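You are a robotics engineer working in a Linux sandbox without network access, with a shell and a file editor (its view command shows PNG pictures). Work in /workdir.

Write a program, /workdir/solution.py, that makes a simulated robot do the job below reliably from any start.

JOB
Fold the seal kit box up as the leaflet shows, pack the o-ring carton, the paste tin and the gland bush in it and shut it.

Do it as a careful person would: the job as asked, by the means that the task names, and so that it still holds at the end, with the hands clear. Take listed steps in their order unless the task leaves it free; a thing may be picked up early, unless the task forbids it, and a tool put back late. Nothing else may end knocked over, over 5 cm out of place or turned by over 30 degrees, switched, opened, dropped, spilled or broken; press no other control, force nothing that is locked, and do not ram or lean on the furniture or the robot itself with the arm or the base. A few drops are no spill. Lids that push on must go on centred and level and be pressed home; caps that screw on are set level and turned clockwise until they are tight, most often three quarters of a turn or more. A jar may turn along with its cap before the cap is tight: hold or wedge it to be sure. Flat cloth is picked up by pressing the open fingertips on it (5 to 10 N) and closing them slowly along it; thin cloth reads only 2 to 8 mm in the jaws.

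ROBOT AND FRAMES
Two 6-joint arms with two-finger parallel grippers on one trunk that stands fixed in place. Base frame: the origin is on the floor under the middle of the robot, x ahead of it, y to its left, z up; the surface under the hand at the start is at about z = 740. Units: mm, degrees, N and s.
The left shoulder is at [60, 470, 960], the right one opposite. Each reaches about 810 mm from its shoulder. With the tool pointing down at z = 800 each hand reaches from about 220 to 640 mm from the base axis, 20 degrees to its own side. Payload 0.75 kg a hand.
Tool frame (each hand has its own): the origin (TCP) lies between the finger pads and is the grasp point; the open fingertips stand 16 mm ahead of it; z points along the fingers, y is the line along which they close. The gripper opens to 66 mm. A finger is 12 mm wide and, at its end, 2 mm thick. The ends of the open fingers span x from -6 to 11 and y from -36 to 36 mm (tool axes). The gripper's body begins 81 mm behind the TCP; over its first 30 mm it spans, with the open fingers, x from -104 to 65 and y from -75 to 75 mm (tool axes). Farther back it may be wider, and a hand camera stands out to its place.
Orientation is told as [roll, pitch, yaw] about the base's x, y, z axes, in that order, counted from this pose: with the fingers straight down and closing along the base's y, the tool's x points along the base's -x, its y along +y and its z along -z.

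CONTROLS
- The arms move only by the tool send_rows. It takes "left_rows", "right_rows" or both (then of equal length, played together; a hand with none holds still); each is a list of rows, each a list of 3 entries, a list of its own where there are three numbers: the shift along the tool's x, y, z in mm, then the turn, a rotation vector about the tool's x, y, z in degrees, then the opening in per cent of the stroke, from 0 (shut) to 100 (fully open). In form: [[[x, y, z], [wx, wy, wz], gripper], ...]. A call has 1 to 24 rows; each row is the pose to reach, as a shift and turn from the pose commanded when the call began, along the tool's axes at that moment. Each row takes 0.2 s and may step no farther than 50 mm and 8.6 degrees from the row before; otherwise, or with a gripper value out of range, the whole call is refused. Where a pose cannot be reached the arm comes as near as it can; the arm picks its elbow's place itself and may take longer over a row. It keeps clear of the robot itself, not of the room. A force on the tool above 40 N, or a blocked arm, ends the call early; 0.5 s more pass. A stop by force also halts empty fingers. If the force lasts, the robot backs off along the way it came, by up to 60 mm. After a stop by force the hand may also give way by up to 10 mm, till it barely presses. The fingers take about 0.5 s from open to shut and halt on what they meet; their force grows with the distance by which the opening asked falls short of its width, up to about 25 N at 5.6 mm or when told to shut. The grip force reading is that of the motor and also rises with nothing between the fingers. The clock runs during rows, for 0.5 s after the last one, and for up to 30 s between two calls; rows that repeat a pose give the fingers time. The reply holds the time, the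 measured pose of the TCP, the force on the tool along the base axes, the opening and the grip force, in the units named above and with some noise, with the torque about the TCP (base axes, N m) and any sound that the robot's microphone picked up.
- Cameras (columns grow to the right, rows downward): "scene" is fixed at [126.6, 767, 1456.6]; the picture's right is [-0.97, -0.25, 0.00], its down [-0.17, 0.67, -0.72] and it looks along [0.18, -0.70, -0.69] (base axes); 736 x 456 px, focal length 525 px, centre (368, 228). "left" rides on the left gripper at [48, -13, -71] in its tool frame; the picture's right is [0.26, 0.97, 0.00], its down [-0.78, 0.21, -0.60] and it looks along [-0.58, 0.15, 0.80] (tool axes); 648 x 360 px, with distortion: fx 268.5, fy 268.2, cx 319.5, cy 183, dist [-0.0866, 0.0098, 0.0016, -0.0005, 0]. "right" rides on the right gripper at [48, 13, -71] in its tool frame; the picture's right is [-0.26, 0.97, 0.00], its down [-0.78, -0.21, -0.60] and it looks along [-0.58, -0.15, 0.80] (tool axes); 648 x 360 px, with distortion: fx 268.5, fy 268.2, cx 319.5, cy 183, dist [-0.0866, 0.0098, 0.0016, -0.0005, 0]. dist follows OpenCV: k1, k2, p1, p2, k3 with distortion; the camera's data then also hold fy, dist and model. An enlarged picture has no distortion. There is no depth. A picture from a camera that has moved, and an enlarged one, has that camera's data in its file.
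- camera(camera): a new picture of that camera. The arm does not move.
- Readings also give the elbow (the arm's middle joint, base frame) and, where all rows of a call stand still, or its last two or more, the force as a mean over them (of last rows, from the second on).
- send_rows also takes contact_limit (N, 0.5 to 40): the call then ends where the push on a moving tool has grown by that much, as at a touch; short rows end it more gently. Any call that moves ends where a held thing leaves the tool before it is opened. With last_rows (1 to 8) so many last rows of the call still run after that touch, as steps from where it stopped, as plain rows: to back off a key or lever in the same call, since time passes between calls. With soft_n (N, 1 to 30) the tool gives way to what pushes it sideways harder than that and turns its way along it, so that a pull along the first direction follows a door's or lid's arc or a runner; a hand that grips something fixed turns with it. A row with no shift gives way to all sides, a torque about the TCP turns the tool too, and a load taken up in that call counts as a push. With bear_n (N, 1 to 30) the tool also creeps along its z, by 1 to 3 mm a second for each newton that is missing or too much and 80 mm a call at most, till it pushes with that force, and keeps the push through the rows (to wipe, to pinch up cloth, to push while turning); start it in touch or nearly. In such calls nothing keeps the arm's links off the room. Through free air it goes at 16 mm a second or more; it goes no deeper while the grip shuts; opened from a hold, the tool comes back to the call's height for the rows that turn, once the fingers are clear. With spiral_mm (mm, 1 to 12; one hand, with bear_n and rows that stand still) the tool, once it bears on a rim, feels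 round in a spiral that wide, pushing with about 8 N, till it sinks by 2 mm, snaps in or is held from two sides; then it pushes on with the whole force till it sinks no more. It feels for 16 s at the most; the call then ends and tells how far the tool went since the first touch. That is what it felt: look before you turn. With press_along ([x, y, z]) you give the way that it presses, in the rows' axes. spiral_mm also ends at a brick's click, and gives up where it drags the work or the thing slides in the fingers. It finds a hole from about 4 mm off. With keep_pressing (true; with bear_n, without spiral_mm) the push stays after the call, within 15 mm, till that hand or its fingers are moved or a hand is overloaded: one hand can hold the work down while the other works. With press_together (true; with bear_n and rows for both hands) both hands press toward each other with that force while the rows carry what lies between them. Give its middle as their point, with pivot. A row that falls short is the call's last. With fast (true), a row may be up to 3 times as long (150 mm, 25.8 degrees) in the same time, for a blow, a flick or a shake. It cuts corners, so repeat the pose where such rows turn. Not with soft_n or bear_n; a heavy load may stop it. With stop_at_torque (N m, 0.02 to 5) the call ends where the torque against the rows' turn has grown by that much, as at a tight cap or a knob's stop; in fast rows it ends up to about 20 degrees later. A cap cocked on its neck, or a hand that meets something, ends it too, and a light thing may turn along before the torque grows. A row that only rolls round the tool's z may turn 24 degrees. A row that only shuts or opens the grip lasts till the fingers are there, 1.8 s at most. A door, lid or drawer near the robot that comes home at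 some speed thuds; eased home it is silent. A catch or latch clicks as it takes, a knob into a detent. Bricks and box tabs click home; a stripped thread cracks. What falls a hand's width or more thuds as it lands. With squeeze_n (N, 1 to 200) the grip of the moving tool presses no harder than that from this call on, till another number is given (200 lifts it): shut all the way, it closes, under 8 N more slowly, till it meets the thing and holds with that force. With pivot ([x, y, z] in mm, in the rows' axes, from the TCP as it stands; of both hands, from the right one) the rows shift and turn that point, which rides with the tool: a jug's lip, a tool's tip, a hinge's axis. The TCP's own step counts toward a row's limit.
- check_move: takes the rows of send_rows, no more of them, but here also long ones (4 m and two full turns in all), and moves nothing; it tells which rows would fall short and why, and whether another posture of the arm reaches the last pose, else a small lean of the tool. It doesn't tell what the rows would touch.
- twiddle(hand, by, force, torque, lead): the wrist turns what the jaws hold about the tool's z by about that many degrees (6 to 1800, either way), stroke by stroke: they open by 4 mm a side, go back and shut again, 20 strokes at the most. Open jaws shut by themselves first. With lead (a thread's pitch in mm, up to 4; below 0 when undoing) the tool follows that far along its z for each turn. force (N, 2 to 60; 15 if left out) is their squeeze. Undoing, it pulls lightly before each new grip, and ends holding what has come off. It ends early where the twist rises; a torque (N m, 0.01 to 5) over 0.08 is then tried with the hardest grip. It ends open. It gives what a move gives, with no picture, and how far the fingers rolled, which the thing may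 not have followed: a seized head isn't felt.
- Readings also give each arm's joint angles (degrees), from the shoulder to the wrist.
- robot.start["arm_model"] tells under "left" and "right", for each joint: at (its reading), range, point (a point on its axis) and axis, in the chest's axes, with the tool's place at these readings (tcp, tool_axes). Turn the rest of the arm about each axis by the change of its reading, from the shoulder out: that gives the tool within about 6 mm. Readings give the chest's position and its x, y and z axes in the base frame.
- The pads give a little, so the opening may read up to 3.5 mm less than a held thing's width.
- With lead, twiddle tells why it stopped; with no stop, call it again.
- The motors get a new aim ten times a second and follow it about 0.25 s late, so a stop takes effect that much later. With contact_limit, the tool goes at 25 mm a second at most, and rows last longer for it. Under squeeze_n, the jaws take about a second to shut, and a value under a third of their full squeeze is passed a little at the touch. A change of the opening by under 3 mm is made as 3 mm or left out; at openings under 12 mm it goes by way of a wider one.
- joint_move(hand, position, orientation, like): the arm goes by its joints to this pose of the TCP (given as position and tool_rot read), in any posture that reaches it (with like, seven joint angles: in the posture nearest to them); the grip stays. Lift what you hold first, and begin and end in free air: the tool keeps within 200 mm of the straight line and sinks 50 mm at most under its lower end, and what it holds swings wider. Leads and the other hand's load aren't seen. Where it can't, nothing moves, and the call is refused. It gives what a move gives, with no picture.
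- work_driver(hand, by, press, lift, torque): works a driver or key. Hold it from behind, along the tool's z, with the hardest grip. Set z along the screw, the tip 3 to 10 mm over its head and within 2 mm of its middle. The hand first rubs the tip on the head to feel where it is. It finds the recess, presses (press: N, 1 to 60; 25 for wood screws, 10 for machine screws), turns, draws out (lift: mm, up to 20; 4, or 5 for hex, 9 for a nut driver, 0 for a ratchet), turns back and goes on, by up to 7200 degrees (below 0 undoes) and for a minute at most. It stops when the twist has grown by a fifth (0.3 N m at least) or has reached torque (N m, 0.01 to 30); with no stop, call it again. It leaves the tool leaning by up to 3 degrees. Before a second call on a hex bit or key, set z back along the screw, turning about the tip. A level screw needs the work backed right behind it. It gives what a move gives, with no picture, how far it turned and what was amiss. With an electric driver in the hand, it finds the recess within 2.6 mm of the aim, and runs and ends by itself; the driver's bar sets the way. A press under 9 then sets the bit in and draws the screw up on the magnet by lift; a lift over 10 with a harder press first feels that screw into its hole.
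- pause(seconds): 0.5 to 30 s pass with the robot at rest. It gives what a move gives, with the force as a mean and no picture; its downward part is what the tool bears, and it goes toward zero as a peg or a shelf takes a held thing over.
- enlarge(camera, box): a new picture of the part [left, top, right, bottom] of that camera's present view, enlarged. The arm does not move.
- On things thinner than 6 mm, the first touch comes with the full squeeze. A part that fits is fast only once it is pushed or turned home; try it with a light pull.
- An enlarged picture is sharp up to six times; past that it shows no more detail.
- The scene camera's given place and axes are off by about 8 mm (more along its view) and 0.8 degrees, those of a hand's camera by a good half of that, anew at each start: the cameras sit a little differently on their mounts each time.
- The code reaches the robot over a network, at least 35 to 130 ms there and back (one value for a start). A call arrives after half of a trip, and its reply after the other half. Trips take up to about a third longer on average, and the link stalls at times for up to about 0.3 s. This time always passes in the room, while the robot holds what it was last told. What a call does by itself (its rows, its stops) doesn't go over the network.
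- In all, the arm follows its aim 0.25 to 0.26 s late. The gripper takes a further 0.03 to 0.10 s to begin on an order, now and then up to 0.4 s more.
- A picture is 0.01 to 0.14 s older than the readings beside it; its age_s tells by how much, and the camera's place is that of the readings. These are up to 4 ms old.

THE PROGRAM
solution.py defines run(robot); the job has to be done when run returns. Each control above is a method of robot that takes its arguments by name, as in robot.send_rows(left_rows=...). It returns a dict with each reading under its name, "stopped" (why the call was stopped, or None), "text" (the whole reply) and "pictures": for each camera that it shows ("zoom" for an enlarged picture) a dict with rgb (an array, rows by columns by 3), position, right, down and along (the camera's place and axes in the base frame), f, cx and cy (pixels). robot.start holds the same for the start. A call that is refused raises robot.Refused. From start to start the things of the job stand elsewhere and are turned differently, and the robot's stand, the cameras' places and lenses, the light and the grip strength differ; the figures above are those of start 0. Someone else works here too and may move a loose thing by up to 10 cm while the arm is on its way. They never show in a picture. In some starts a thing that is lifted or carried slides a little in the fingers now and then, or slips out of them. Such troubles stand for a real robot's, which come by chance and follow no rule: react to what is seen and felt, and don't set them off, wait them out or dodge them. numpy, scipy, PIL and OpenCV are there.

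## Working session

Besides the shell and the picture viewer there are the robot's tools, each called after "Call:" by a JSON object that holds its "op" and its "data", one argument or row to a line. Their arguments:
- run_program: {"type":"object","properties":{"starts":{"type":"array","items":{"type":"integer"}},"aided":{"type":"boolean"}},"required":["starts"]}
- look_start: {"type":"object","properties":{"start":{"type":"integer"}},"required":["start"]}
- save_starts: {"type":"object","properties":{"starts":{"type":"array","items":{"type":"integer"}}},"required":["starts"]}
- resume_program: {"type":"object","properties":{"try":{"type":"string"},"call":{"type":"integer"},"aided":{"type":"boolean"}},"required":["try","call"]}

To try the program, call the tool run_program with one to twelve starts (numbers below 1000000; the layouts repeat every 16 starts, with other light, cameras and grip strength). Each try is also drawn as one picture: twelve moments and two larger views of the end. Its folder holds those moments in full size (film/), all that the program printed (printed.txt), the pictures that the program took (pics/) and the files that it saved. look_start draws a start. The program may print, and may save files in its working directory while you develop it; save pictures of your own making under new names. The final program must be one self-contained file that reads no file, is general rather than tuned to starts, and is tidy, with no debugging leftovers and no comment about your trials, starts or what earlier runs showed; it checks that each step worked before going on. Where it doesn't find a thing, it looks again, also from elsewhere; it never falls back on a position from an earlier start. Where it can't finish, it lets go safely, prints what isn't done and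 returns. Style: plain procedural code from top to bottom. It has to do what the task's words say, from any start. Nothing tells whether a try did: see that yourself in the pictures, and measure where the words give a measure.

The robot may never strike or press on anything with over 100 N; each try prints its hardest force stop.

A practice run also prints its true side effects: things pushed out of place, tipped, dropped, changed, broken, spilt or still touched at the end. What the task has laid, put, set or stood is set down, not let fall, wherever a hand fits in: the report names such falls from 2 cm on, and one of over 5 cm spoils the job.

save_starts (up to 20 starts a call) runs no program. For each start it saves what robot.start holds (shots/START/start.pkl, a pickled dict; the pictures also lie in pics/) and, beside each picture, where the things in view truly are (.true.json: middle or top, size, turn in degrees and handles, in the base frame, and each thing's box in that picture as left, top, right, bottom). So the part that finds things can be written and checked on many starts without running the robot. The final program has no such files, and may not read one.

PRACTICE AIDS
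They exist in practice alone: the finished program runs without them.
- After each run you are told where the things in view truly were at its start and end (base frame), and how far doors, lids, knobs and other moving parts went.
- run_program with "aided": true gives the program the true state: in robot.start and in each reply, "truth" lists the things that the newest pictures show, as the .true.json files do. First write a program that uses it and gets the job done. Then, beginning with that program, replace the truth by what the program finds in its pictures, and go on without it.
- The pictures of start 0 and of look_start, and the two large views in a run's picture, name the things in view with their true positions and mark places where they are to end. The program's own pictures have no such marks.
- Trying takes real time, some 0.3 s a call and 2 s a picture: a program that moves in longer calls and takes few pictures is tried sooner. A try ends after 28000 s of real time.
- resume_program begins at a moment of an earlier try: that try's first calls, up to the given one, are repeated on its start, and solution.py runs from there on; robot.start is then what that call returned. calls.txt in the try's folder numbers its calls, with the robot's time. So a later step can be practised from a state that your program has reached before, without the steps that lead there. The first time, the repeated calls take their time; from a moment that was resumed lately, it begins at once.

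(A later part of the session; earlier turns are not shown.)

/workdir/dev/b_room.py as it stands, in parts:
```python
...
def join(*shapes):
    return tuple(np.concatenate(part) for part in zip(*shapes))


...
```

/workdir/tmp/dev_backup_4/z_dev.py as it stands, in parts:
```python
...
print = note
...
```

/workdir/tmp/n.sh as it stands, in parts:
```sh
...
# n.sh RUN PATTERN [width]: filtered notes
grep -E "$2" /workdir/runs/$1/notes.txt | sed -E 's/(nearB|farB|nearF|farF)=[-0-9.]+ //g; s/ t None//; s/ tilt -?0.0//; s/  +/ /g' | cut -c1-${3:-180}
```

```bash
cd /workdir; for s in 118 121 114; do echo == $s; awk '/MARK sprung/{exit} /#.* over/{exit} {print}' runs/069_start$s/notes.txt | grep -v "^fits\|^errors\|^things\|caught\|stroke" | python3 -c "
import sys,re
for l in sys.stdin:
    if l.startswith('look'):
        print('   ',' '.join(l.split()[:4]), 'EST', re.findall(r' (?:near|far)=\d+',l)); continue
    if l.startswith('pressed'): last=l; continue
    print(l.split('=')[0][:50].strip(), re.findall(r' (?:near|far)=[\d.]+',l))
" | cut -c1-110 | paste -sd'\n' | grep -v "MARK\|catch" ; done
```

```text
== 118
-0.   -0.    0.8   0.2   0.1   0.2   1.6 -10.1 []
0.2  0.  -0.1 -0. ] [0.5 0.4 0.7 1.1 1.5 1.  1.6 []
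0.1  0.1 -0.1 -0.1] [1.2 0.5 0.6 0.5 1.1 1.4 1.5 []
    look 1 far call EST [' far=4']
    look 2 far call EST [' far=23']
far pinch: width 4.6 depth 14 near [' near=0.7', ' far=65.8']
    look 3 far call EST [' far=88']
drag to [395. 200.] 3 by far left []
far pinch: width 1.8 depth 14 front [' near=0.7', ' far=88.4']
    look 4 far call EST [' far=86']
    look 5 near call EST [' near=20', ' far=86']
near pinch: width 4.8 depth 13 back [' near=63.3', ' far=87.1']
    look 6 near call EST [' near=89', ' far=86']
drag to [370. 210.] 5 by far left []
far pinch: width 1.8 depth 14 front [' near=89.5', ' far=86.4']
    look 7 far call EST [' near=89', ' far=85']
far back ear left pinched 1.8 nearF [' near=89.4', ' far=85.3']
held 1.8 nearB [' near=89.4', ' far=84.3']
    look 8 far back EST [' near=89', ' far=84']
near back ear left pinched 1.8 nearB [' near=89.4', ' far=84.8']
held 1.8 nearB [' near=90.0', ' far=84.8']
    look 9 near back EST [' near=88', ' far=84']
far front ear left pinched 1.8 nearB [' near=89.0', ' far=83.7']
held 1.8 front [' near=88.9', ' far=83.8']
    look 10 far front EST [' near=88', ' far=83']
near front ear left pinched 1.8 nearB [' near=88.9', ' far=84.0']
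held 1.8 back [' near=88.9', ' far=84.0']
    look 11 near front EST [' near=88', ' far=83']
    look 12 inner call EST [' near=89', ' far=83']
    look 13 inner call EST [' near=88', ' far=83']
raised front [' near=89.0', ' far=83.4']
    look 14 front call EST [' near=88', ' far=82']
drag to [345.  60.] 20 by far left []
far pinch: width 1.8 depth 14 front [' near=89.0', ' far=82.4']
    look 15 far call EST [' near=89', ' far=80']
== 121
0.   -0.   -0.2  -1.   -0.    0.2   4.6 -16. []
0.2  0.1 -0.   0. ] [5.5 5.5 4.4 1.6 2.  2.3 1.9 []
0.2 -0.  -0.   0. ] [5.7 5.7 4.4 1.7 2.  2.1 2. []
    look 1 near call EST [' near=18']
near pinch: width 1.9 depth 11 near [' near=79.1', ' far=1.1']
    look 2 near call EST [' near=87']
drag to [385. 210.] 11 by near left []
near pinch: width 1.9 depth 14 nearB [' near=86.8', ' far=1.1']
    look 3 near call EST [' near=85']
    look 4 far call EST [' near=86', ' far=22']
far pinch: width 1.9 depth 14 nearB [' near=85.8', ' far=79.3']
    look 5 far call EST [' near=86', ' far=86']
drag to [370. 210.] 5 by far left []
far pinch: width 1.9 depth 14 front [' near=85.8', ' far=87.0']
    look 6 far call EST [' near=85', ' far=85']
far back ear left pinched 1.9 nearF [' near=85.8', ' far=86.2']
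held 1.9 nearB [' near=85.7', ' far=85.5']
    look 7 far back EST [' near=85', ' far=85']
near back ear left pinched 1.9 nearB [' near=85.4', ' far=86.0']
held 1.9 nearB [' near=88.2', ' far=86.0']
    look 8 near back EST [' near=86', ' far=85']
far front ear left pinched 1.9 nearB [' near=86.0', ' far=85.5']
held 1.9 back [' near=86.0', ' far=85.2']
    look 9 far front EST [' near=86', ' far=84']
near front ear left pinched 1.9 front [' near=85.0', ' far=85.2']
held 1.9 front [' near=84.7', ' far=85.2']
    look 10 near front EST [' near=85', ' far=85']
    look 11 inner call EST [' near=86', ' far=85']
    look 12 inner call EST [' near=85', ' far=85']
raised front [' near=85.3', ' far=85.0']
    look 13 front call EST [' near=85', ' far=84']
drag to [390.  80.] 26 by far left []
far pinch: width 1.9 depth 14 front [' near=85.3', ' far=84.6']
    look 14 far call EST [' near=86', ' far=82']
== 114
0.1  -0.   -2.6   1.    0.    0.1 -29.6  -7.6 []
0.1  0.2 -0.3 -0. ] [1.  1.  1.9 2.8 1.2 3.  3.1 []
0.1 -0.2 -0.   0. ] [0.9 1.3 2.2 2.7 1.5 2.7 3.9 []
    look 1 far call EST [' far=22']
far pinch: width 5.6 depth 14 near [' near=0.8', ' far=61.9']
    look 2 far call EST [' far=87']
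drag to [395. 200.] 3 by far left []
far pinch: width 2.2 depth 14 near [' near=0.8', ' far=87.0']
    look 3 far call EST [' far=86']
    look 4 near call EST [' near=20', ' far=86']
near pinch: width 6.2 depth 13 back [' near=56.7', ' far=85.9']
    look 5 near call EST [' near=87', ' far=86']
far back ear left pinched 2.2 nearF [' near=88.3', ' far=86.0']
held 1.9 nearB [' near=88.3', ' far=85.7']
    look 6 far back EST [' near=87', ' far=85']
near back ear left pinched 2.2 nearB [' near=88.3', ' far=86.0']
held 2.2 nearB [' near=91.1', ' far=86.0']
    look 7 near back EST [' near=88', ' far=85']
far front ear left pinched 1.9 nearF [' near=88.6', ' far=85.0']
held 2.2 front [' near=88.6', ' far=84.4']
    look 8 far front EST [' near=88', ' far=84']
near front ear left pinched 2.2 front [' near=87.6', ' far=85.2']
held 2.2 front [' near=86.7', ' far=85.1']
    look 9 near front EST [' near=87', ' far=84']
    look 10 inner call EST [' near=87', ' far=88']
    look 11 inner call EST [' near=87', ' far=88']
raised front [' near=87.4', ' far=87.8']
    look 12 front call EST [' near=87', ' far=87']
drag to [375.  80.] 26 by far left []
far pinch: width 1.9 depth 14 front [' near=87.4', ' far=86.7']
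    look 13 far call EST [' near=87', ' far=85']
drag to [387.7  79.2] 26 by far left []
far pinch: width 2.2 depth 14 front [' near=87.4', ' far=85.5']
    look 14 far call EST [' near=87', ' far=84']
```

```bash
cd /workdir; for s in 119 114 116; do echo == $s; awk '/MARK pack_all/{f=1} f' runs/069_start$s/notes.txt | sed -E 's/(nearB|farB|nearF|farF|near|far|front|top|inner)=[-0-9.]+ //g; s/ t None//; s/ box .*//; s/  +/ /g' | cut -c1-170 | grep -v "lid[0-3]\|down r\|catch"; done
```

```text
== 119
MARK pack_all call 708
#713 hold r at [ 1.1 -79.9 57.7] err [ 1.1 -2.4 -1.5] F [-0.9 -1.8 15.9] w 0.0 | back=36.7
#723 lid4 l at [ 2.2 -15. 121.6] err [ 2.2 4.2 -4.1] F [-3.6 8.1 0.5] w 0.0 | nearW=91.2 lid=53.2 flap=81.7 farW=91.6
#725 before r at [ 1.4 -69.6 131.4] err [1.4 1.7 1.1] F [-5.7 -4.7 1.2] w 0.0 | back=90.5 nearW=91.2 lid=53.4 flap=81.7 farW=91.6
#726 tucked r at [ 4.2 -56.5 118.8] err [ 4.2 -0.5 2.1] F [-5.4 -6.9 2. ] w 0.0 | back=88.7 nearW=91.2 lid=55.8 flap=104.6 farW=91.6
#727 down l at [ 2.3 -27.9 104.7] err [ 2.3 2.5 -2.4] F [-3.3 6.6 3.3] w 0.0 | nearW=91.2 lid=65.6 flap=106.1 farW=91.6
#728 down l at [ 2. -33.9 90.4] err [ 2. 2.3 -2.6] F [-3. 6.3 3.2] w 0.0 | nearW=91.2 lid=73.3 flap=106.0 farW=91.6
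#729 down l at [ 2.4 -38. 76. ] err [ 2.4 2.3 -2.4] F [-3.5 7. 4. ] w 0.0 | nearW=91.2 lid=80.6 flap=101.9 farW=91.6
#730 free l at [ 2.3 -38.4 76.1] err [ 2.3 1.9 -2.3] F [-2.8 5.1 3.6] w 0.0 | nearW=91.2 lid=80.6 flap=95.3 farW=91.6
#731 home2 l at [ 1.4 -41.3 56. ] err [ 1.4 1.7 -0.8] F [-3.1 7.7 1.8] w 0.0 | nearW=91.2 lid=89.2 flap=90.9 farW=91.6
#732 home5 l at [ -0.3 -39.6 51.3] err [-0.3 3.4 -5.5] F [-0. 1.7 3.1] w 0.0 | nearW=91.2 lid=91.5 flap=88.8 farW=91.6
#733 home9 l at [ -0.9 -38.8 49.5] err [-0.9 4.2 -7.3] F [ 2.3 -0.8 6.3] w 0.0 | nearW=91.2 lid=92.4 flap=87.8 farW=91.6
#734 home14 l at [ -0.9 -38.8 49.4] err [-0.9 4.2 -7.4] F [ 2.5 0.4 13. ] w 0.0 | nearW=91.2 lid=92.4 flap=87.8 farW=91.6
#735 home19 l at [ -0.9 -38.4 49.3] err [-0.9 4.6 -7.5] F [ 0.5 2.8 15.9] w 0.0 | nearW=91.2 lid=92.9 flap=87.2 farW=91.6
#736 home24 l at [ -0.8 -38.7 49.2] err [-0.8 4.3 -7.6] F [ 2.9 0.7 22.3] w 0.0 | nearW=91.2 lid=92.5 flap=87.6 farW=91.6
#737 held l at [ -1. -38.7 49.2] err [-1. 4.3 -7.6] F [ 0.7 1.7 22.5] w 0.0 | nearW=91.2 lid=92.7 flap=87.5 farW=91.6
#738 off l at [ 1. -27.2 87. ] err [ 1. 1. -1.5] F [ 4. -7.8 -4.3] w 0.0 | nearW=91.2 lid=88.7 flap=90.1 farW=91.6
fits lid 2 [(268, 0.8), (256, 0.76), (218, 0.65), (162, 0.63)]
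look 39 lid call 743 clear 0.80
shut? [np.float32(0.00046695623), np.float32(0.033838056)] back=87.2 nearW=91.2 lid=88.7 flap=90.1 farW=91.6
MARK shut_box call 749
== 114
MARK pack_all call 602
#606 hold r at [ 0.7 -79.8 56.1] err [ 0.7 -2.3 -3.1] F [-0.8 -1.7 13.9] w 0.0 |
#613 lid4 l at [ 2. -16. 120.6] err [ 2. 3.1 -5.1] F [-3.6 7.5 1.8] w 0.0 | nearW=87.6 lid=55.7 flap=81.9 farW=91.5
#615 before r at [ 0.1 -70.6 132.1] err [0.1 0.6 1.8] F [-4.8 -4.3 2.2] w 0.0 | nearW=87.6 lid=56.1 flap=81.9 farW=91.5
#616 tucked r at [ 1.8 -57.3 120. ] err [ 1.8 -1.3 3.3] F [-6.8 -6.1 3.9] w 0.0 | nearW=87.6 lid=61.3 flap=92.4 farW=91.5
#617 down l at [ 1.7 -28. 102.8] err [ 1.7 2.4 -4.3] F [-4.3 6.3 2.8] w 0.0 | nearW=87.7 lid=72.5 flap=92.8 farW=91.3
#618 down l at [ 1.5 -34.1 89.1] err [ 1.5 2.1 -4. ] F [-2.9 7.2 2.4] w 0.0 | nearW=87.8 lid=79.0 flap=93.9 farW=91.0
#619 down l at [ 1.7 -38.2 74.7] err [ 1.7 2.2 -3.7] F [-3.2 5.8 4.4] w 0.0 | nearW=87.8 lid=85.2 flap=91.7 farW=90.9
#620 free l at [ 1.6 -38.7 74.4] err [ 1.6 1.6 -4. ] F [-3.1 6.4 2.9] w 0.0 | nearW=87.8 lid=85.4 flap=91.7 farW=90.9
#621 home2 l at [ 0.2 -42.1 54.1] err [ 0.2 0.9 -2.7] F [-3.3 6.9 2.1] w 0.0 | nearW=87.9 lid=93.1 flap=86.9 farW=90.9
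#622 home5 l at [ -0.7 -40.9 52. ] err [-0.7 2.1 -4.8] F [-0.3 2. 5.8] w 0.0 | nearW=88.0 lid=93.9 flap=86.0 farW=90.9
#623 home9 l at [ -0.7 -40.9 51.8] err [-0.7 2.1 -5. ] F [ 0.7 1.2 10. ] w 0.0 | nearW=88.0 lid=93.9 flap=86.0 farW=90.9
#624 home14 l at [ -0.6 -41.1 51.8] err [-0.6 1.9 -5. ] F [ 1.5 -0.4 15.6] w 0.0 | nearW=88.0 lid=93.7 flap=86.3 farW=90.9
#625 home19 l at [ -0.6 -41.2 51.8] err [-0.6 1.8 -5. ] F [ 1.6 1. 19.2] w 0.0 | nearW=88.0 lid=93.6 flap=86.4 farW=90.9
#626 home24 l at [ -0.6 -41.1 51.8] err [-0.6 1.9 -5. ] F [ 0.4 3. 25.1] w 0.0 | nearW=88.0 lid=93.6 flap=86.3 farW=90.9
#627 held l at [ -0.7 -41.2 51.8] err [-0.7 1.8 -5. ] F [ 1.2 2.1 24.5] w 0.0 | nearW=88.0 lid=93.6 flap=86.3 farW=90.9
#628 off l at [ -0.6 -28.3 85.7] err [-0.6 -0.1 -2.8] F [ 3.6 -7.5 -3. ] w 0.0 | nearW=87.9 lid=89.1 flap=89.8 farW=90.9
fits lid 2 [(262, 0.81), (246, 0.78), (214, 0.65), (214, 0.65)]
look 31 lid call 634 clear 0.81
shut? [np.float32(0.008055274), np.float32(0.018119046)] back=87.2 nearW=87.9 lid=89.1 flap=89.8 farW=90.9
MARK shut_box call 640
== 116
MARK pack_all call 684
#690 hold r at [ -0.6 -78.8 57.1] err [-0.6 -1.3 -2.1] F [-0.5 0.2 12.2] w 0.5 | back=36.8 flap=83.3
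#698 lid4 l at [ 2. -16. 124.4] err [ 2. 3.2 -1.3] F [-4. 7.9 1.4] w 0.0 | nearW=87.7 lid=53.9 flap=83.3 farW=88.4
#700 before r at [ 0.3 -66.8 131.1] err [0.3 4.2 1.4] F [-6.1 -5.2 1.2] w 0.5 | nearW=87.7 lid=54.1 flap=83.3 farW=88.4
#701 tucked r at [ 1.9 -54.4 120.6] err [1.9 1.6 3.8] F [-6.9 -6.3 2.3] w 0.5 | nearW=87.7 lid=57.4 flap=100.6 farW=88.4
#702 down l at [ 2.2 -27.1 108.2] err [2.2 3.3 1.1] F [-3.8 6.6 2.8] w 0.0 | nearW=87.8 lid=66.8 flap=102.5 farW=88.4
#703 down l at [ 2.4 -33.7 94.1] err [2.4 2.5 1.1] F [-3.8 5.6 3.9] w 0.0 | nearW=87.9 lid=74.0 flap=105.5 farW=88.4
#704 down l at [ 2.4 -38.1 79.7] err [2.4 2.2 1.4] F [-2.4 6. 3.7] w 0.0 | nearW=87.9 lid=81.1 flap=102.1 farW=88.4
#705 free l at [ 2.2 -38.5 79.6] err [2.2 1.9 1.3] F [-2.5 4.7 2.2] w 0.0 | nearW=87.9 lid=81.2 flap=94.2 farW=88.4
#706 home2 l at [ 0.7 -41.5 59.1] err [0.7 1.5 2.3] F [-2.2 7. 1.6] w 0.0 | nearW=87.9 lid=89.4 flap=90.5 farW=88.4
#707 home5 l at [ -0.7 -40.1 53.9] err [-0.7 2.9 -2.9] F [-0.6 2. 2. ] w 0.0 | nearW=88.0 lid=92.0 flap=88.1 farW=88.4
#708 home9 l at [ -1.5 -39.1 51.5] err [-1.5 3.9 -5.3] F [ 1.2 -2.4 6.6] w 0.0 | nearW=88.0 lid=93.2 flap=86.9 farW=88.4
#709 home14 l at [ -1.5 -39. 51.3] err [-1.5 4. -5.5] F [-0.2 1.3 11.4] w 0.0 | nearW=88.0 lid=93.4 flap=86.7 farW=88.4
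#710 home19 l at [ -1.5 -38.9 51.2] err [-1.5 4.1 -5.6] F [ 0.8 1.5 15.7] w 0.0 | nearW=88.0 lid=93.5 flap=86.6 farW=88.4
#711 home24 l at [ -1.5 -39.1 51.1] err [-1.5 3.9 -5.7] F [ 3.3 -2.2 21.6] w 0.0 | nearW=88.0 lid=93.2 flap=86.9 farW=88.4
#712 held l at [ -1.6 -38.7 51.1] err [-1.6 4.3 -5.7] F [ 2.2 -1.1 20.6] w 0.0 | nearW=88.0 lid=93.7 flap=86.5 farW=88.4
#713 off l at [ 0.5 -26.5 90.1] err [0.5 1.7 1.6] F [ 3.1 -6.8 -3. ] w 0.0 | nearW=88.0 lid=93.3 flap=86.4 farW=88.4
fits lid 2 [(357, 0.85), (302, 0.77), (319, 0.76), (278, 0.71)]
look 36 lid call 718 clear 0.85
shut? [np.float32(0.0030516104), np.float32(0.016190337)] back=87.6 nearW=88.0 lid=93.3 flap=86.4 farW=88.4
MARK shut_box call 724
```

View /workdir/runs/069_start119/film.png

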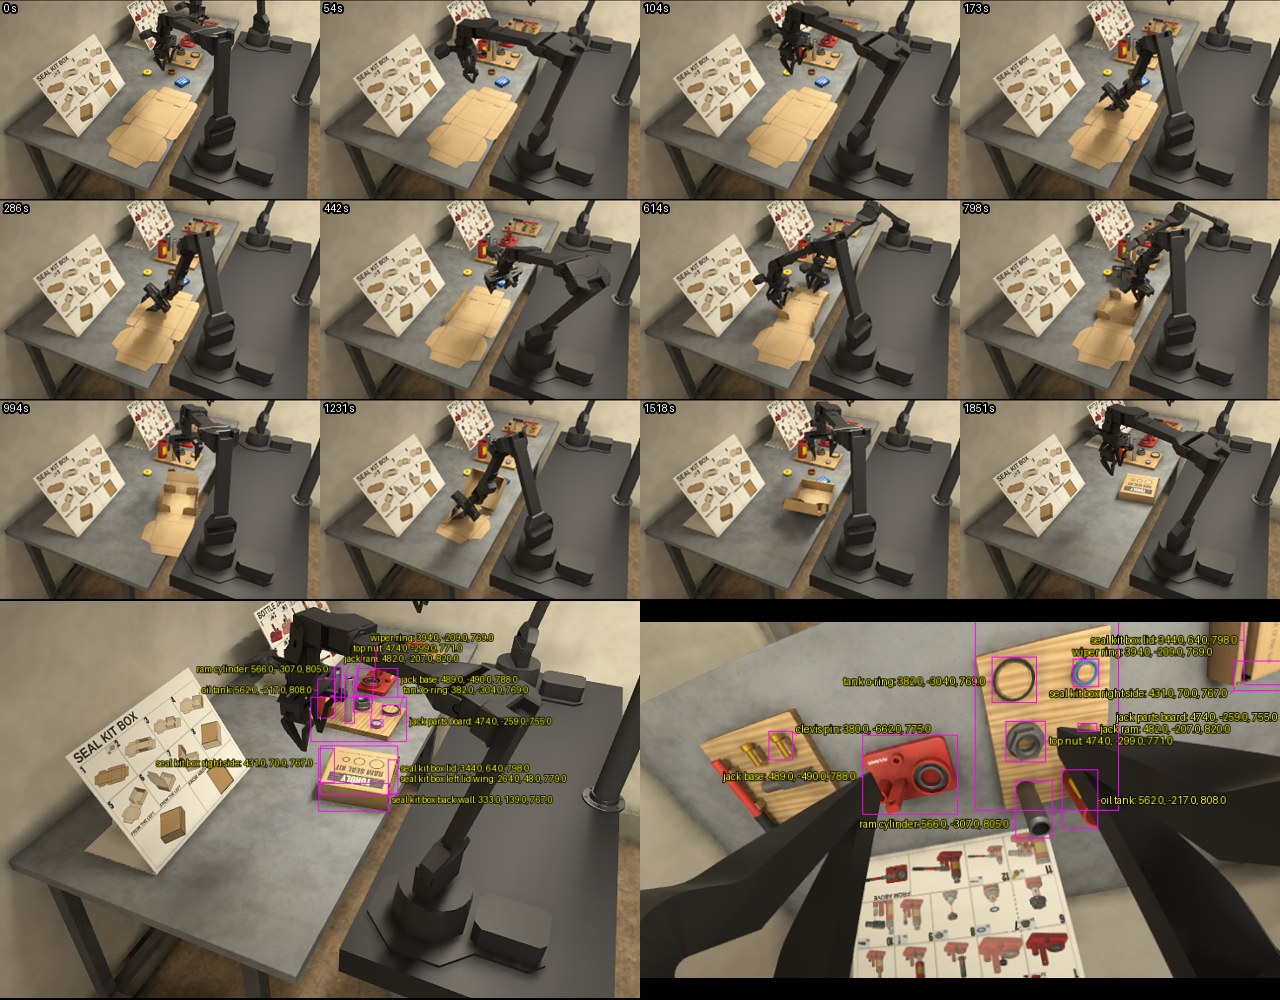

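```bash
cd /workdir; ls dev; wc -l dev/[a-z]_*.py; cat dev/h_front.py
```

```text
a_base.py
b_room.py
c_box.py
d_see.py
d_track.py
e1.py
e2.py
e3.py
e_hold.py
f_fold.py
fake.py
g_ears.py
h_front.py
i_lid.py
j_pack.py
k_job.py
kin.py
lib0.py
mk.py
plot.py
vis.py
x1.py
x10.py
x11.py
x12.py
x13.py
x14.py
x15.py
x16.py
x17.py
x18.py
x19.py
x2.py
x20.py
x21.py
x22.py
x23.py
x24.py
x25.py
x26.py
x27.py
x28.py
x29.py
x3.py
x30.py
x31.py
x32.py
x33.py
x34.py
x35.py
x36.py
x37.py
x38.py
x39.py
x4.py
x40.py
x41.py
x42.py
x5.py
x6.py
x7.py
x8.py
x9.py
z_dev.py
   300 dev/a_base.py
   131 dev/b_room.py
   107 dev/c_box.py
   357 dev/d_see.py
   224 dev/d_track.py
    57 dev/e_hold.py
   298 dev/f_fold.py
    57 dev/g_ears.py
   191 dev/h_front.py
   145 dev/i_lid.py
   151 dev/j_pack.py
   120 dev/k_job.py
    98 dev/z_dev.py
  2236 total


# ---------------------------------------------------------------- the front wall

INSIDE_SPOTS = [(0, 20), (-30, 30), (30, 30), (0, 45), (-30, 50)]


def strip_angles():
    return np.array([S["angles"][k] for k in STRIP])


def on_strip(angles, u, radius, out=0.0):
    """In the box's frame: a point off the inner wall's outer face, at a distance from its crease."""
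    return tf(panel_poses(np.eye(4), dict(zip(STRIP, angles)))["inner"], [u, -139.4 - radius, -out])


def across(point, tilt, hold, finger, width):
    """Pose astride the front wall, tilted outward, with the outer (1) or inner (-1) fingertip at a point of the box."""
    return jaw(S["box"] @ pose(NONE, rz(-90)), rz(90) @ point, -tilt, hold, finger, width)


def plan_strip(poses, width, tilts, spots):
    """The right hand's way of doing a run of poses, and the left hand's hold on the floor meanwhile."""
    things = [(s, 2) for s in box_shape(STRIP, True)] + [(s, 3) for s in item_shapes()]
    for cant in (0, 14, -14, 26, -26):
        for tilt in tilts:
            for u in spots:
                for side in (1, -1):
                    qs = postures("right", poses(u, tilt, (side, cant)), width, things)
                    holder = qs and plan_holder("left", INSIDE_SPOTS, swept("right", qs, width))
                    if holder:
                        return u, tilt, (side, cant), holder
    return None


def raise_front():
    """With a finger under its end, swing the front strip up against the sides."""
    start = strip_angles()

    def at(u, tilt, hold, share, out=0.0):
        bent = start + (np.array([93, 16, 16]) - start) * [min(1.0, share * 1.15), share, share]
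        edge, slope = on_strip(bent, u, 51.2, out), max(bent.sum(), 90 - tilt)
        under = min(20.0, (on_strip(start, u, 51.2)[2] - 4) / sin(max(start.sum(), 90 - tilt)))
        return across(edge + under * np.array([0, cos(slope), -sin(slope)]), tilt, hold, 1, 66)

    def before(*way):
        return pose(-24 * S["box"][:3, 1]) @ at(*way, 0)

    def poses(*way):
        return [raised(before(*way), 35), before(*way)] + [at(*way, s) for s in (0, 0.3, 0.6, 1)]
    *way, holder = with_room(lambda: plan_strip(poses, 66, (40, 48, 30), (0, -25, 25, -50, 50)))
    h = "right"
    hold_down("left", holder, 27)
    go(h, ik(h, raised(before(*way), 35)), 100)
    settle(h)
    play({h: through(h, [before(*way)] + [at(*way, s) for s in np.linspace(0, 1, 17)])})
    note("raised", tr())
    take_readings(S["robot"].pause(seconds=15))
    play({h: through(h, [at(*way, s) for s in np.linspace(1, 0.5, 7)] + [at(*way, 0.5, 10), at(*way, 0.5, 10) @ pose([0, 0, -35])])})
    lift_off("left")
    S["angles"]["front"] = 50.0
    look("front", (S["box"], dict(S["angles"], front=start[0])))


def astride(u, tilt, hold, stage):
    """Pose and opening of the hand as it sinks over the double wall, from stage 0 to 3."""
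    width, height, share = (np.interp(stage, range(4), k) for k in ([30, 27, 27, 26], [45, 38, 26, 15], [1, 0.8, 0.3, 0]))
    return across(np.array([u, np.interp(stage, [0, 1], [-90, -81]), height - width * sin(tilt * share)]), tilt * share, hold, 1, width), width


def start_roll(poses, width):
    """Hold the floor down and bring the right hand to the first of some poses; tell its way of doing them."""
    *way, holder = with_room(lambda: plan_strip(lambda *way: poses(*way) + [astride(*way, s)[0] for s in range(4)], 34, (24,), (0,)))
    hold_down("left", holder, 28)
    go("right", ik("right", poses(*way)[0]), width / 0.66)
    settle("right")
    return way


def roll_front():
    """The inner finger rolls the inner wall over the ears while the outer one backs the front wall."""
    h, start = "right", strip_angles()
    knots = np.array([start, [91, *start[1:] + 5], [91, max(45, start[1] + 10), start[2] + 14], [91, 90, start[2] + 20]])

    def over(u, tilt, hold, stage, out=0.0):
        bent = [np.interp(stage, range(4), k) for k in knots.T]
        return across(on_strip(bent, u, 12, out + np.interp(stage, [0, 0.8, 1, 2], [16, 6, 4, 2])), tilt, hold, -1, 34)

    way = start_roll(lambda *way: [raised(over(*way, 0, 12), 45)] + [over(*way, s) for s in range(4)], 34)
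    play({h: through(h, [over(*way, 0, 12)] + [over(*way, s) for s in np.linspace(0, 1, 8)], step=8)})
    finger = [4.5, -way[2][0] * 17, 16]
    show(h, "over", finger)
    for stage, force in zip((1.2, 1.5, 1.8, 2.1, 2.4, 2.7, 3, 3, 3, 3), (6, 9, 11, 12, 13, 14, 16, 19, 22, 25)):
        push = S["box"][:3, :3] @ rx(np.interp(stage, [1, 2, 3], [45, 18, 5])) @ (-UP * force)
        play({h: [(ik(h, over(*way, stage)), 34 / 0.66, push)] * 2})
        show(h, f"f{force}", finger)
        if tf(inv(S["box"]) @ here(h), finger)[2] < 46:
            break
    seat(h, way, force / 2)


def roll_again():
    """With the outer finger behind its ridge, bring a front wall that has sprung half open upright, and roll it anew."""
    h, start = "right", S["angles"]["front"]

    def behind(u, tilt, hold, angle, out=0.0):
        ridge, slope = tf(panel_poses(np.eye(4), {"front": angle})["front"], [u, -133, -out]), max(angle, 50)
        return across(ridge + 14 * np.array([0, cos(slope), -sin(slope)]), 40, hold, 1, 66)

    def before(*way):
        return pose(-18 * S["box"][:3, 1]) @ behind(*way, start)

    way = start_roll(lambda *way: [raised(before(*way), 45), before(*way), behind(*way, start), behind(*way, 93)], 66)
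    play({h: through(h, [before(*way)] + [behind(*way, a) for a in np.linspace(start, 93, 9)], step=8)})
    show(h, "upright")
    for share in np.linspace(0, 1, 9)[1:]:
        width, tilt = 66 - 38 * share, 40 - 21 * share
        T = across(np.array([way[0], -80.5, 39 - 10 * share]), tilt, way[2], 1, width)
        play({h: [(ik(h, T), width / 0.66, -UP * 6 * share)] * 2})
        show(h, "again")
    seat(h, way, 5, 1)


def clamp(h, way):
    """Sink the fingers deep astride the double wall and shut them, lifting till its tabs clear the floor; tell whether it closed."""
    T, width = astride(*way, 3)
    for force in (0, 5, 10, 14, 18, 22):
        play({h: [(ik(h, T), (width - 1) / 0.66, -UP * force)] * 3})
        show(h, f"sink{force}")
        if tf(inv(S["box"]) @ here(h), TIP)[2] < 21:
            break
    for rise in (3, 7, 11, 15, 19, 23):
        play({h: [(ik(h, raised(T, rise)), 0, UP * rise / 3)] * 3}, squeeze_n=200)
        show(h, f"up{rise}")
        if S[h]["width"] < 9.5:
            return S[h]["width"] > 5
    return False


def seat(h, way, push, first=0):
    """Clamp the double wall; then hold it lightly and push it down till its tabs click."""
    for stages in np.linspace(first, 3, 13)[1:].reshape(4, 3):
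        play({h: [(ik(h, T), (w - 1) / 0.66, -UP * np.interp(s, [0, 1, 3], [push, 3, 0])) for s in stages for T, w in [astride(*way, s)]]})
        show(h, "down")
    astride_it = tf(inv(S["box"]) @ here(h), TIP)[2] < 42
    if astride_it and any(clamp(h, way) for _ in range(3)):
        T = pose(here(h)[:3, 3], aimed(h)[:3, :3])
        play({h: [(ik(h, T), 0, NONE)] * 5}, squeeze_n=10)
        for force in (6, 10, 14, 17, 20, 23, 26, 29):
            if S["clicks"] >= 2 or not play({h: [(ik(h, T), 0, -UP * force)] * 3}):
                break
            show(h, f"seat{force}")
        play({h: [(ik(h, T), 0, -UP * 4)] * 2})
    let_go(h, 27, 60)
    lift_off(OTHER[h])
    look_at_roll()


def look_at_roll():
    """See whether the double wall stands or has sprung open."""
    sprung = [(S["box"], dict(S["angles"], front=55.0, top=top, inner=30.0)) for top in (5.0, 45.0)]
    S["angles"].update(dict.fromkeys(LOCKED, 89.7))
    look("inner", *sprung)
    if is_rolled(S["angles"]):
        S["angles"].update(dict.fromkeys(LOCKED, 89.7))
    else:
        S["clicks"] = 0


def press_ridge():
    """Press on top of the double wall till it is square."""
    def plan():
        for tilt in (0, 12, -12, 22, -22):
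            for h in HANDS[::-1]:
                for side in (1, -1):
                    T = jaw(S["box"], [0, -77, 55 + SKIN], tilt, (side, 0), 1, 0)
                    qs = postures(h, [raised(T, 25), T], 0, neighbours(STRIP + FRONT_EARS))
                    if qs:
                        return h, qs
    h, qs = with_room(plan)
    park(OTHER[h])
    go(h, qs[0], 0)
    play({h: through(h, [raised(fk(h, qs[1]), 7)], step=6)})
    settle(h)
    for f in (0, 5, 10, 15, 20, 24, 28):
        play({h: [(qs[1], 0, -UP * f)] * 3})
        show(h, f"ridge{f}")
    take_readings(S["robot"].pause(seconds=15))
    show(h, "held")
    lift_off(h)
    look_at_roll()
```

```bash
cd /workdir; cat dev/a_base.py
```

```text
import re
from itertools import islice, product

import numpy as np
import cv2
from scipy.spatial.transform import Rotation

HANDS = ("left", "right")
SIDE = {"left": -1.0, "right": 1.0}
OTHER = {"left": "right", "right": "left"}
TABLE = 740.0
UP = np.array([0, 0, 1.0])
R0 = np.diag([-1.0, 1.0, -1.0])
S = {}          # all that the program knows at the moment


class Failed(Exception):
    """A step could not be done."""


# ---------------------------------------------------------------- geometry

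def unit(v):
    v = np.asarray(v, float)
    return v / np.linalg.norm(v)


def sin(a):
    return np.sin(np.radians(a))


def cos(a):
    return np.cos(np.radians(a))


def rx(a):
    return np.array([[1, 0, 0], [0, cos(a), -sin(a)], [0, sin(a), cos(a)]])


def ry(a):
    return np.array([[cos(a), 0, sin(a)], [0, 1, 0], [-sin(a), 0, cos(a)]])


def rz(a):
    return np.array([[cos(a), -sin(a), 0], [sin(a), cos(a), 0], [0, 0, 1]])


def rv(v):
    """Rotation matrix of a rotation vector in degrees."""
    return cv2.Rodrigues(np.radians(np.asarray(v, float)))[0]


def vr(R):
    return Rotation.from_matrix(R).as_rotvec(degrees=True)


def pose(p, R=np.eye(3)):
    T = np.eye(4)
    T[:3, :3], T[:3, 3] = R, p
    return T


def inv(T):
    return pose(-T[:3, :3].T @ T[:3, 3], T[:3, :3].T)


def tf(T, P):
    return np.asarray(P, float) @ T[:3, :3].T + T[:3, 3]


def delta(x):
    return pose(x[:3], rv(x[3:6]))


def yaw_of(T):
    return np.degrees(np.arctan2(T[1, 0], T[0, 0]))


def blend(A, B, s):
    return pose(A[:3, 3] * (1 - s) + B[:3, 3] * s, A[:3, :3] @ rv(vr(A[:3, :3].T @ B[:3, :3]) * s))


def apart(A, B):
    """Distance and angle between two poses."""
    c = (np.trace(A[:3, :3].T @ B[:3, :3]) - 1) / 2
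    return np.linalg.norm(A[:3, 3] - B[:3, 3]), np.degrees(np.arccos(np.clip(c, -1, 1)))


def lean(bearing, tilt, roll=0.0):
    """Tool whose wrist leans toward the bearing; at roll 0 the hand camera is on the under side."""
    return rz(bearing) @ ry(tilt) @ rz(180 + roll) @ R0


# ---------------------------------------------------------------- the arms

TOOL = np.array([[0, 0, 1.0], [0, 1, 0], [-1, 0, 0]])
UPPER, FORE, HAND = np.hypot(60, 300), 300.0, 199.8
LIMITS = np.array([[-175, 175], [-104, 70], [2, 178], [-169, 169], [-105, 126], [-169, 169.0]])
FRICTION = np.array([0.24, 0.62, 0.5, 0.2, 0.15, 0.25])     # degrees by which a joint trails its aim
SOFTNESS = np.array([0.78, 0.24, 0.255, 1.11, 0.715, 1.1])      # degrees by which it gives to 1 N m
NONE = np.zeros(3)


def chain(h, q):
    """Tool pose, and a point and the axis of every joint."""
    s = SIDE[h]
    shoulder = np.array([60, -470 * s, 960.0])
    R1 = rz(s * q[0])
    elbow = shoulder + R1 @ ry(q[1]) @ [60, 0, 300]
    R3 = R1 @ ry(q[1] + q[2] - 90)
    wrist = elbow + R3[:, 0] * FORE
    R4 = R3 @ rx(s * q[3])
    R6 = R4 @ ry(q[4]) @ rx(s * q[5])
    points = np.array([shoulder, shoulder, elbow, wrist, wrist, wrist])
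    axes = np.array([[0, 0, s], R1[:, 1], R1[:, 1], s * R3[:, 0], R4[:, 1], s * R6[:, 0]])
    base = S[h]["base"]
    return base @ pose(wrist + R6[:, 0] * HAND, R6 @ TOOL), tf(base, points), axes @ base[:3, :3].T


def fk(h, q):
    return chain(h, q)[0]


def ik(h, T, near=None):
    """Joint angles for a tool pose, with the wrist nearest to a given posture; None if out of reach."""
    s, T = SIDE[h], inv(S[h]["base"]) @ T
    d = T[:3, 3] - T[:3, 2] * HAND - [60, -470 * s, 960]
    L = np.linalg.norm(d)
    if not 100 < L < UPPER + FORE - 0.05:
        return None
    q0 = s * np.degrees(np.arctan2(d[1], d[0]))
    up = np.degrees(np.arctan2(np.hypot(d[0], d[1]), d[2]) - np.arccos((UPPER**2 + L * L - FORE**2) / (2 * UPPER * L)))
    q1 = up - np.degrees(np.arctan2(60, 300))
    q2 = up + 180 - np.degrees(np.arccos((UPPER**2 + FORE**2 - L * L) / (2 * UPPER * FORE))) - q1
    M = (rz(s * q0) @ ry(q1 + q2 - 90)).T @ T[:3, :3] @ TOOL.T
    a, b, c = np.degrees([np.arctan2(M[1, 0], -M[2, 0]), np.arccos(np.clip(M[0, 0], -1, 1)), np.arctan2(M[0, 1], M[0, 2])])
    both = (np.array([[q0, q1, q2, s * a, b, s * c], [q0, q1, q2, s * a + 180, -b, s * c + 180]]) + 180) % 360 - 180
    if near is None:
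        return both[0]
    return both[np.abs(both - near)[:, 3:5].sum(1).argmin()]


def sag(h, q):
    """Degrees by which each joint gives under the arm's own weight."""
    T, points, axes = chain(h, q)
    torque = np.zeros(6)
    for last, at, kg in ((1, points[1] + 0.65 * (points[2] - points[1]), 0.8),
                         (2, points[2] + 0.55 * (points[3] - points[2]), 0.75),
                         (5, tf(T, [-8, 0, -125]), 0.75)):
        r = at - points[:last + 1]
        torque[:last + 1] += 0.0062 * kg * (r[:, 0] * axes[:last + 1, 1] - r[:, 1] * axes[:last + 1, 0])
    return torque * SOFTNESS


def strain(h, q, push):
    """Degrees by which each joint has to be sent past its place for the fingertips to push with a force (and torque)."""
    T, points, axes = chain(h, q)
    torque = np.cross(tf(T, [4, 0, 16]) - points, push[:3]) / 1000 + (push[3:] if len(push) > 3 else 0)
    return (torque * axes).sum(1) * SOFTNESS


def read_pose(h, reply):
    return pose(reply[h + "_position"], Rotation.from_euler("xyz", reply[h + "_tool_rot"], degrees=True).as_matrix() @ R0)


def take_readings(reply):
    for h in HANDS:
        rough = np.delete(np.array(reply[h + "_joint angles"], float), 2)
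        q = ik(h, S[h]["base"] @ read_pose(h, reply), rough)
        S[h]["q"] = rough if q is None else q
        S[h]["width"] = reply[h + "_width"]
        S[h]["force"] = np.array(reply[h + "_contact_force"], float)
    S["clicks"] += sum(line.count("click") for line in reply["text"].split("\n") if line.startswith("heard"))


def here(h):
    """Where the tool truly is."""
    return fk(h, S[h]["q"] + S[h]["offset"])


def aimed(h):
    """Where the tool was last sent."""
    return fk(h, S[h]["aim"])


def begin(robot):
    S.update(robot=robot, box=pose([360, 130, TABLE]), angles=dict.fromkeys(PANELS, 0.0), items={}, picks={},
             fixtures=UNSEEN_FIXTURES, spare=0, clicks=0, clearness=0.75)
    for h in HANDS:
        picture = robot.start["pictures"][h]
        lens = dict({k: picture[k] for k in ("f", "fy", "cx", "cy", "dist")}, size=picture["rgb"].shape[1::-1])
        S[h] = {"offset": np.zeros(6), "mount": np.zeros(6), "base": np.eye(4), "lens": lens,
                "seat": inv(read_pose(h, robot.start)) @ given_pose(picture)}
    take_readings(robot.start)
    for h in HANDS:
        rebase(h)
        S[h]["grip"] = min(100.0, S[h]["width"] / 0.66)


def rebase(h):
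    """Work out the pose that the motors were told from the pose where the free arm has come to rest."""
    arm = S[h]
    arm.update(told=fk(h, arm["q"] - sag(h, arm["q"])), aim=arm["q"] + arm["offset"], drag=np.zeros(6), past=np.zeros(6),
               push=NONE, trim=NONE, unsure=False)


def follow(targets, resume, **options):
    """Send the motors through poses and openings. A stop makes the robot forget what it was told."""
    steps = {h: [(S[h]["told"], None)] for h in targets}
    for i in range(max(map(len, targets.values()))):
        now = {h: t[min(i, len(t) - 1)] for h, t in targets.items()}
        parts = int((np.array([apart(steps[h][-1][0], now[h][0]) for h in now]) / [45, 8.4]).max()) + 1
        for h, (T, grip) in now.items():
            steps[h] += [(blend(steps[h][-1][0], T, (k + 1) / parts), grip) for k in range(parts)]
    for first in range(0, len(steps[h]) - 1, 24):
        rows = {}
        for h in steps:
            start = inv(steps[h][first][0])
            moves = [(start @ T, grip) for T, grip in steps[h][first + 1:first + 25]]
            rows[h + "_rows"] = [[T[:3, 3].tolist(), vr(T[:3, :3]).tolist(), min(float(grip), 100.0)] for T, grip in moves]
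            S[h]["told"] = steps[h][first + len(moves)][0]
        reply = S["robot"].send_rows(**rows, **options)
        take_readings(reply)
        if reply["stopped"]:
            note("stopped:", reply["stopped"])
            row = re.search(r"row (\d+)", reply["stopped"])
            rest = {h: steps[h][first + int(row[1]):] if row and h in steps else [(S[h]["told"], S[h]["grip"])] for h in HANDS}
            again = resume > 0 and row and "left the tool" in reply["stopped"]
            for h in HANDS:
                arm, touching = S[h], np.any(S[h]["push"])
                if not again:
                    rebase(h)
                arm.update(told=fk(h, arm["q"] - (0.3 if touching else 1) * sag(h, arm["q"])), unsure=True)
            return bool(again) and follow(rest, resume - 1, **options)
    return True


def play(paths, resume=3, **options):
    """Run rows, given for each hand as (true joint angles, opening, push); sag and friction are made up for."""
    targets = {h: [] for h in paths}
    for h, path in paths.items():
        arm = S[h]
        for q, grip, push in path:
            past = strain(h, q, push)
            arm["drag"] = np.clip(arm["drag"] + (q + past - arm["aim"] - arm["past"]) / (0.3 * FRICTION), -1, 1)
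            arm.update(aim=q, grip=grip, push=push, past=past)
            targets[h].append((pose(arm["trim"]) @ fk(h, q + past - arm["offset"] - sag(h, q) + FRICTION * arm["drag"]), grip))
    return follow(targets, resume, **options)


def through(h, poses, grip=None, step=12.0, start=None, push=NONE):
    """Rows along straight lines through the poses."""
    grip = S[h]["grip"] if grip is None else grip
    q = S[h]["aim"] if start is None else start
    A, rows = fk(h, q), []
    for B in poses:
        far, turn = apart(A, B)
        n = int(max(1, np.ceil(far / step), np.ceil(turn / 5.5)))
        for i in range(n):
            q = ik(h, blend(A, B, (i + 1) / n), q)
            if q is None:
                raise Failed(f"the {h} hand cannot reach where it has to go")
            rows.append((q, grip, np.asarray(push, float)))
        A = B
    return rows


def swing(h, postures, grip=None):
    """Rows along straight lines in joint space through the postures."""
    grip = S[h]["grip"] if grip is None else grip
    a, rows = S[h]["aim"], []
    for b in postures:
        Ts = [fk(h, a + (b - a) * s) for s in np.linspace(0, 1, 13)]
        most = max(max(far / 32, turn / 6.3) for far, turn in map(apart, Ts, Ts[1:]))
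        n = int(max(1, np.ceil(12 * most)))
        rows += [(a + (b - a) * (i + 1) / n, grip, NONE) for i in range(n)]
        a = b
    return rows


def catch_up(h):
    """After a stop, or a row that the robot has cut short, work out anew what the free arm was told, and bring it to its aim."""
    arm, target = S[h], S[h]["aim"]
    far, turn = apart(here(h), aimed(h))
    if arm["unsure"] or far > 9 or turn > 3.5:
        note("catch up", h, arm["unsure"], round(far, 1), round(turn, 1))
        arm.update(told=fk(h, arm["q"] - sag(h, arm["q"]) + FRICTION * arm["drag"]), aim=arm["q"] + arm["offset"], trim=NONE, unsure=False)
        play({h: swing(h, [target]) + [(target, arm["grip"], NONE)] * 2})


def settle(h):
    """Make up, till the next move through free air, for what the free hand has come to rest off its aim."""
    catch_up(h)
    arm, target = S[h], S[h]["aim"]
    for within in (2.0, 3.0, 3.0):
        miss = here(h)[:3, 3] - fk(h, target)[:3, 3]
        if np.linalg.norm(miss) < within:
            return
        arm.update(trim=arm["trim"] - 0.85 * miss, aim=(target + arm["q"] + arm["offset"]) / 2)
        play({h: [(target, arm["grip"], NONE)] * 3})
```

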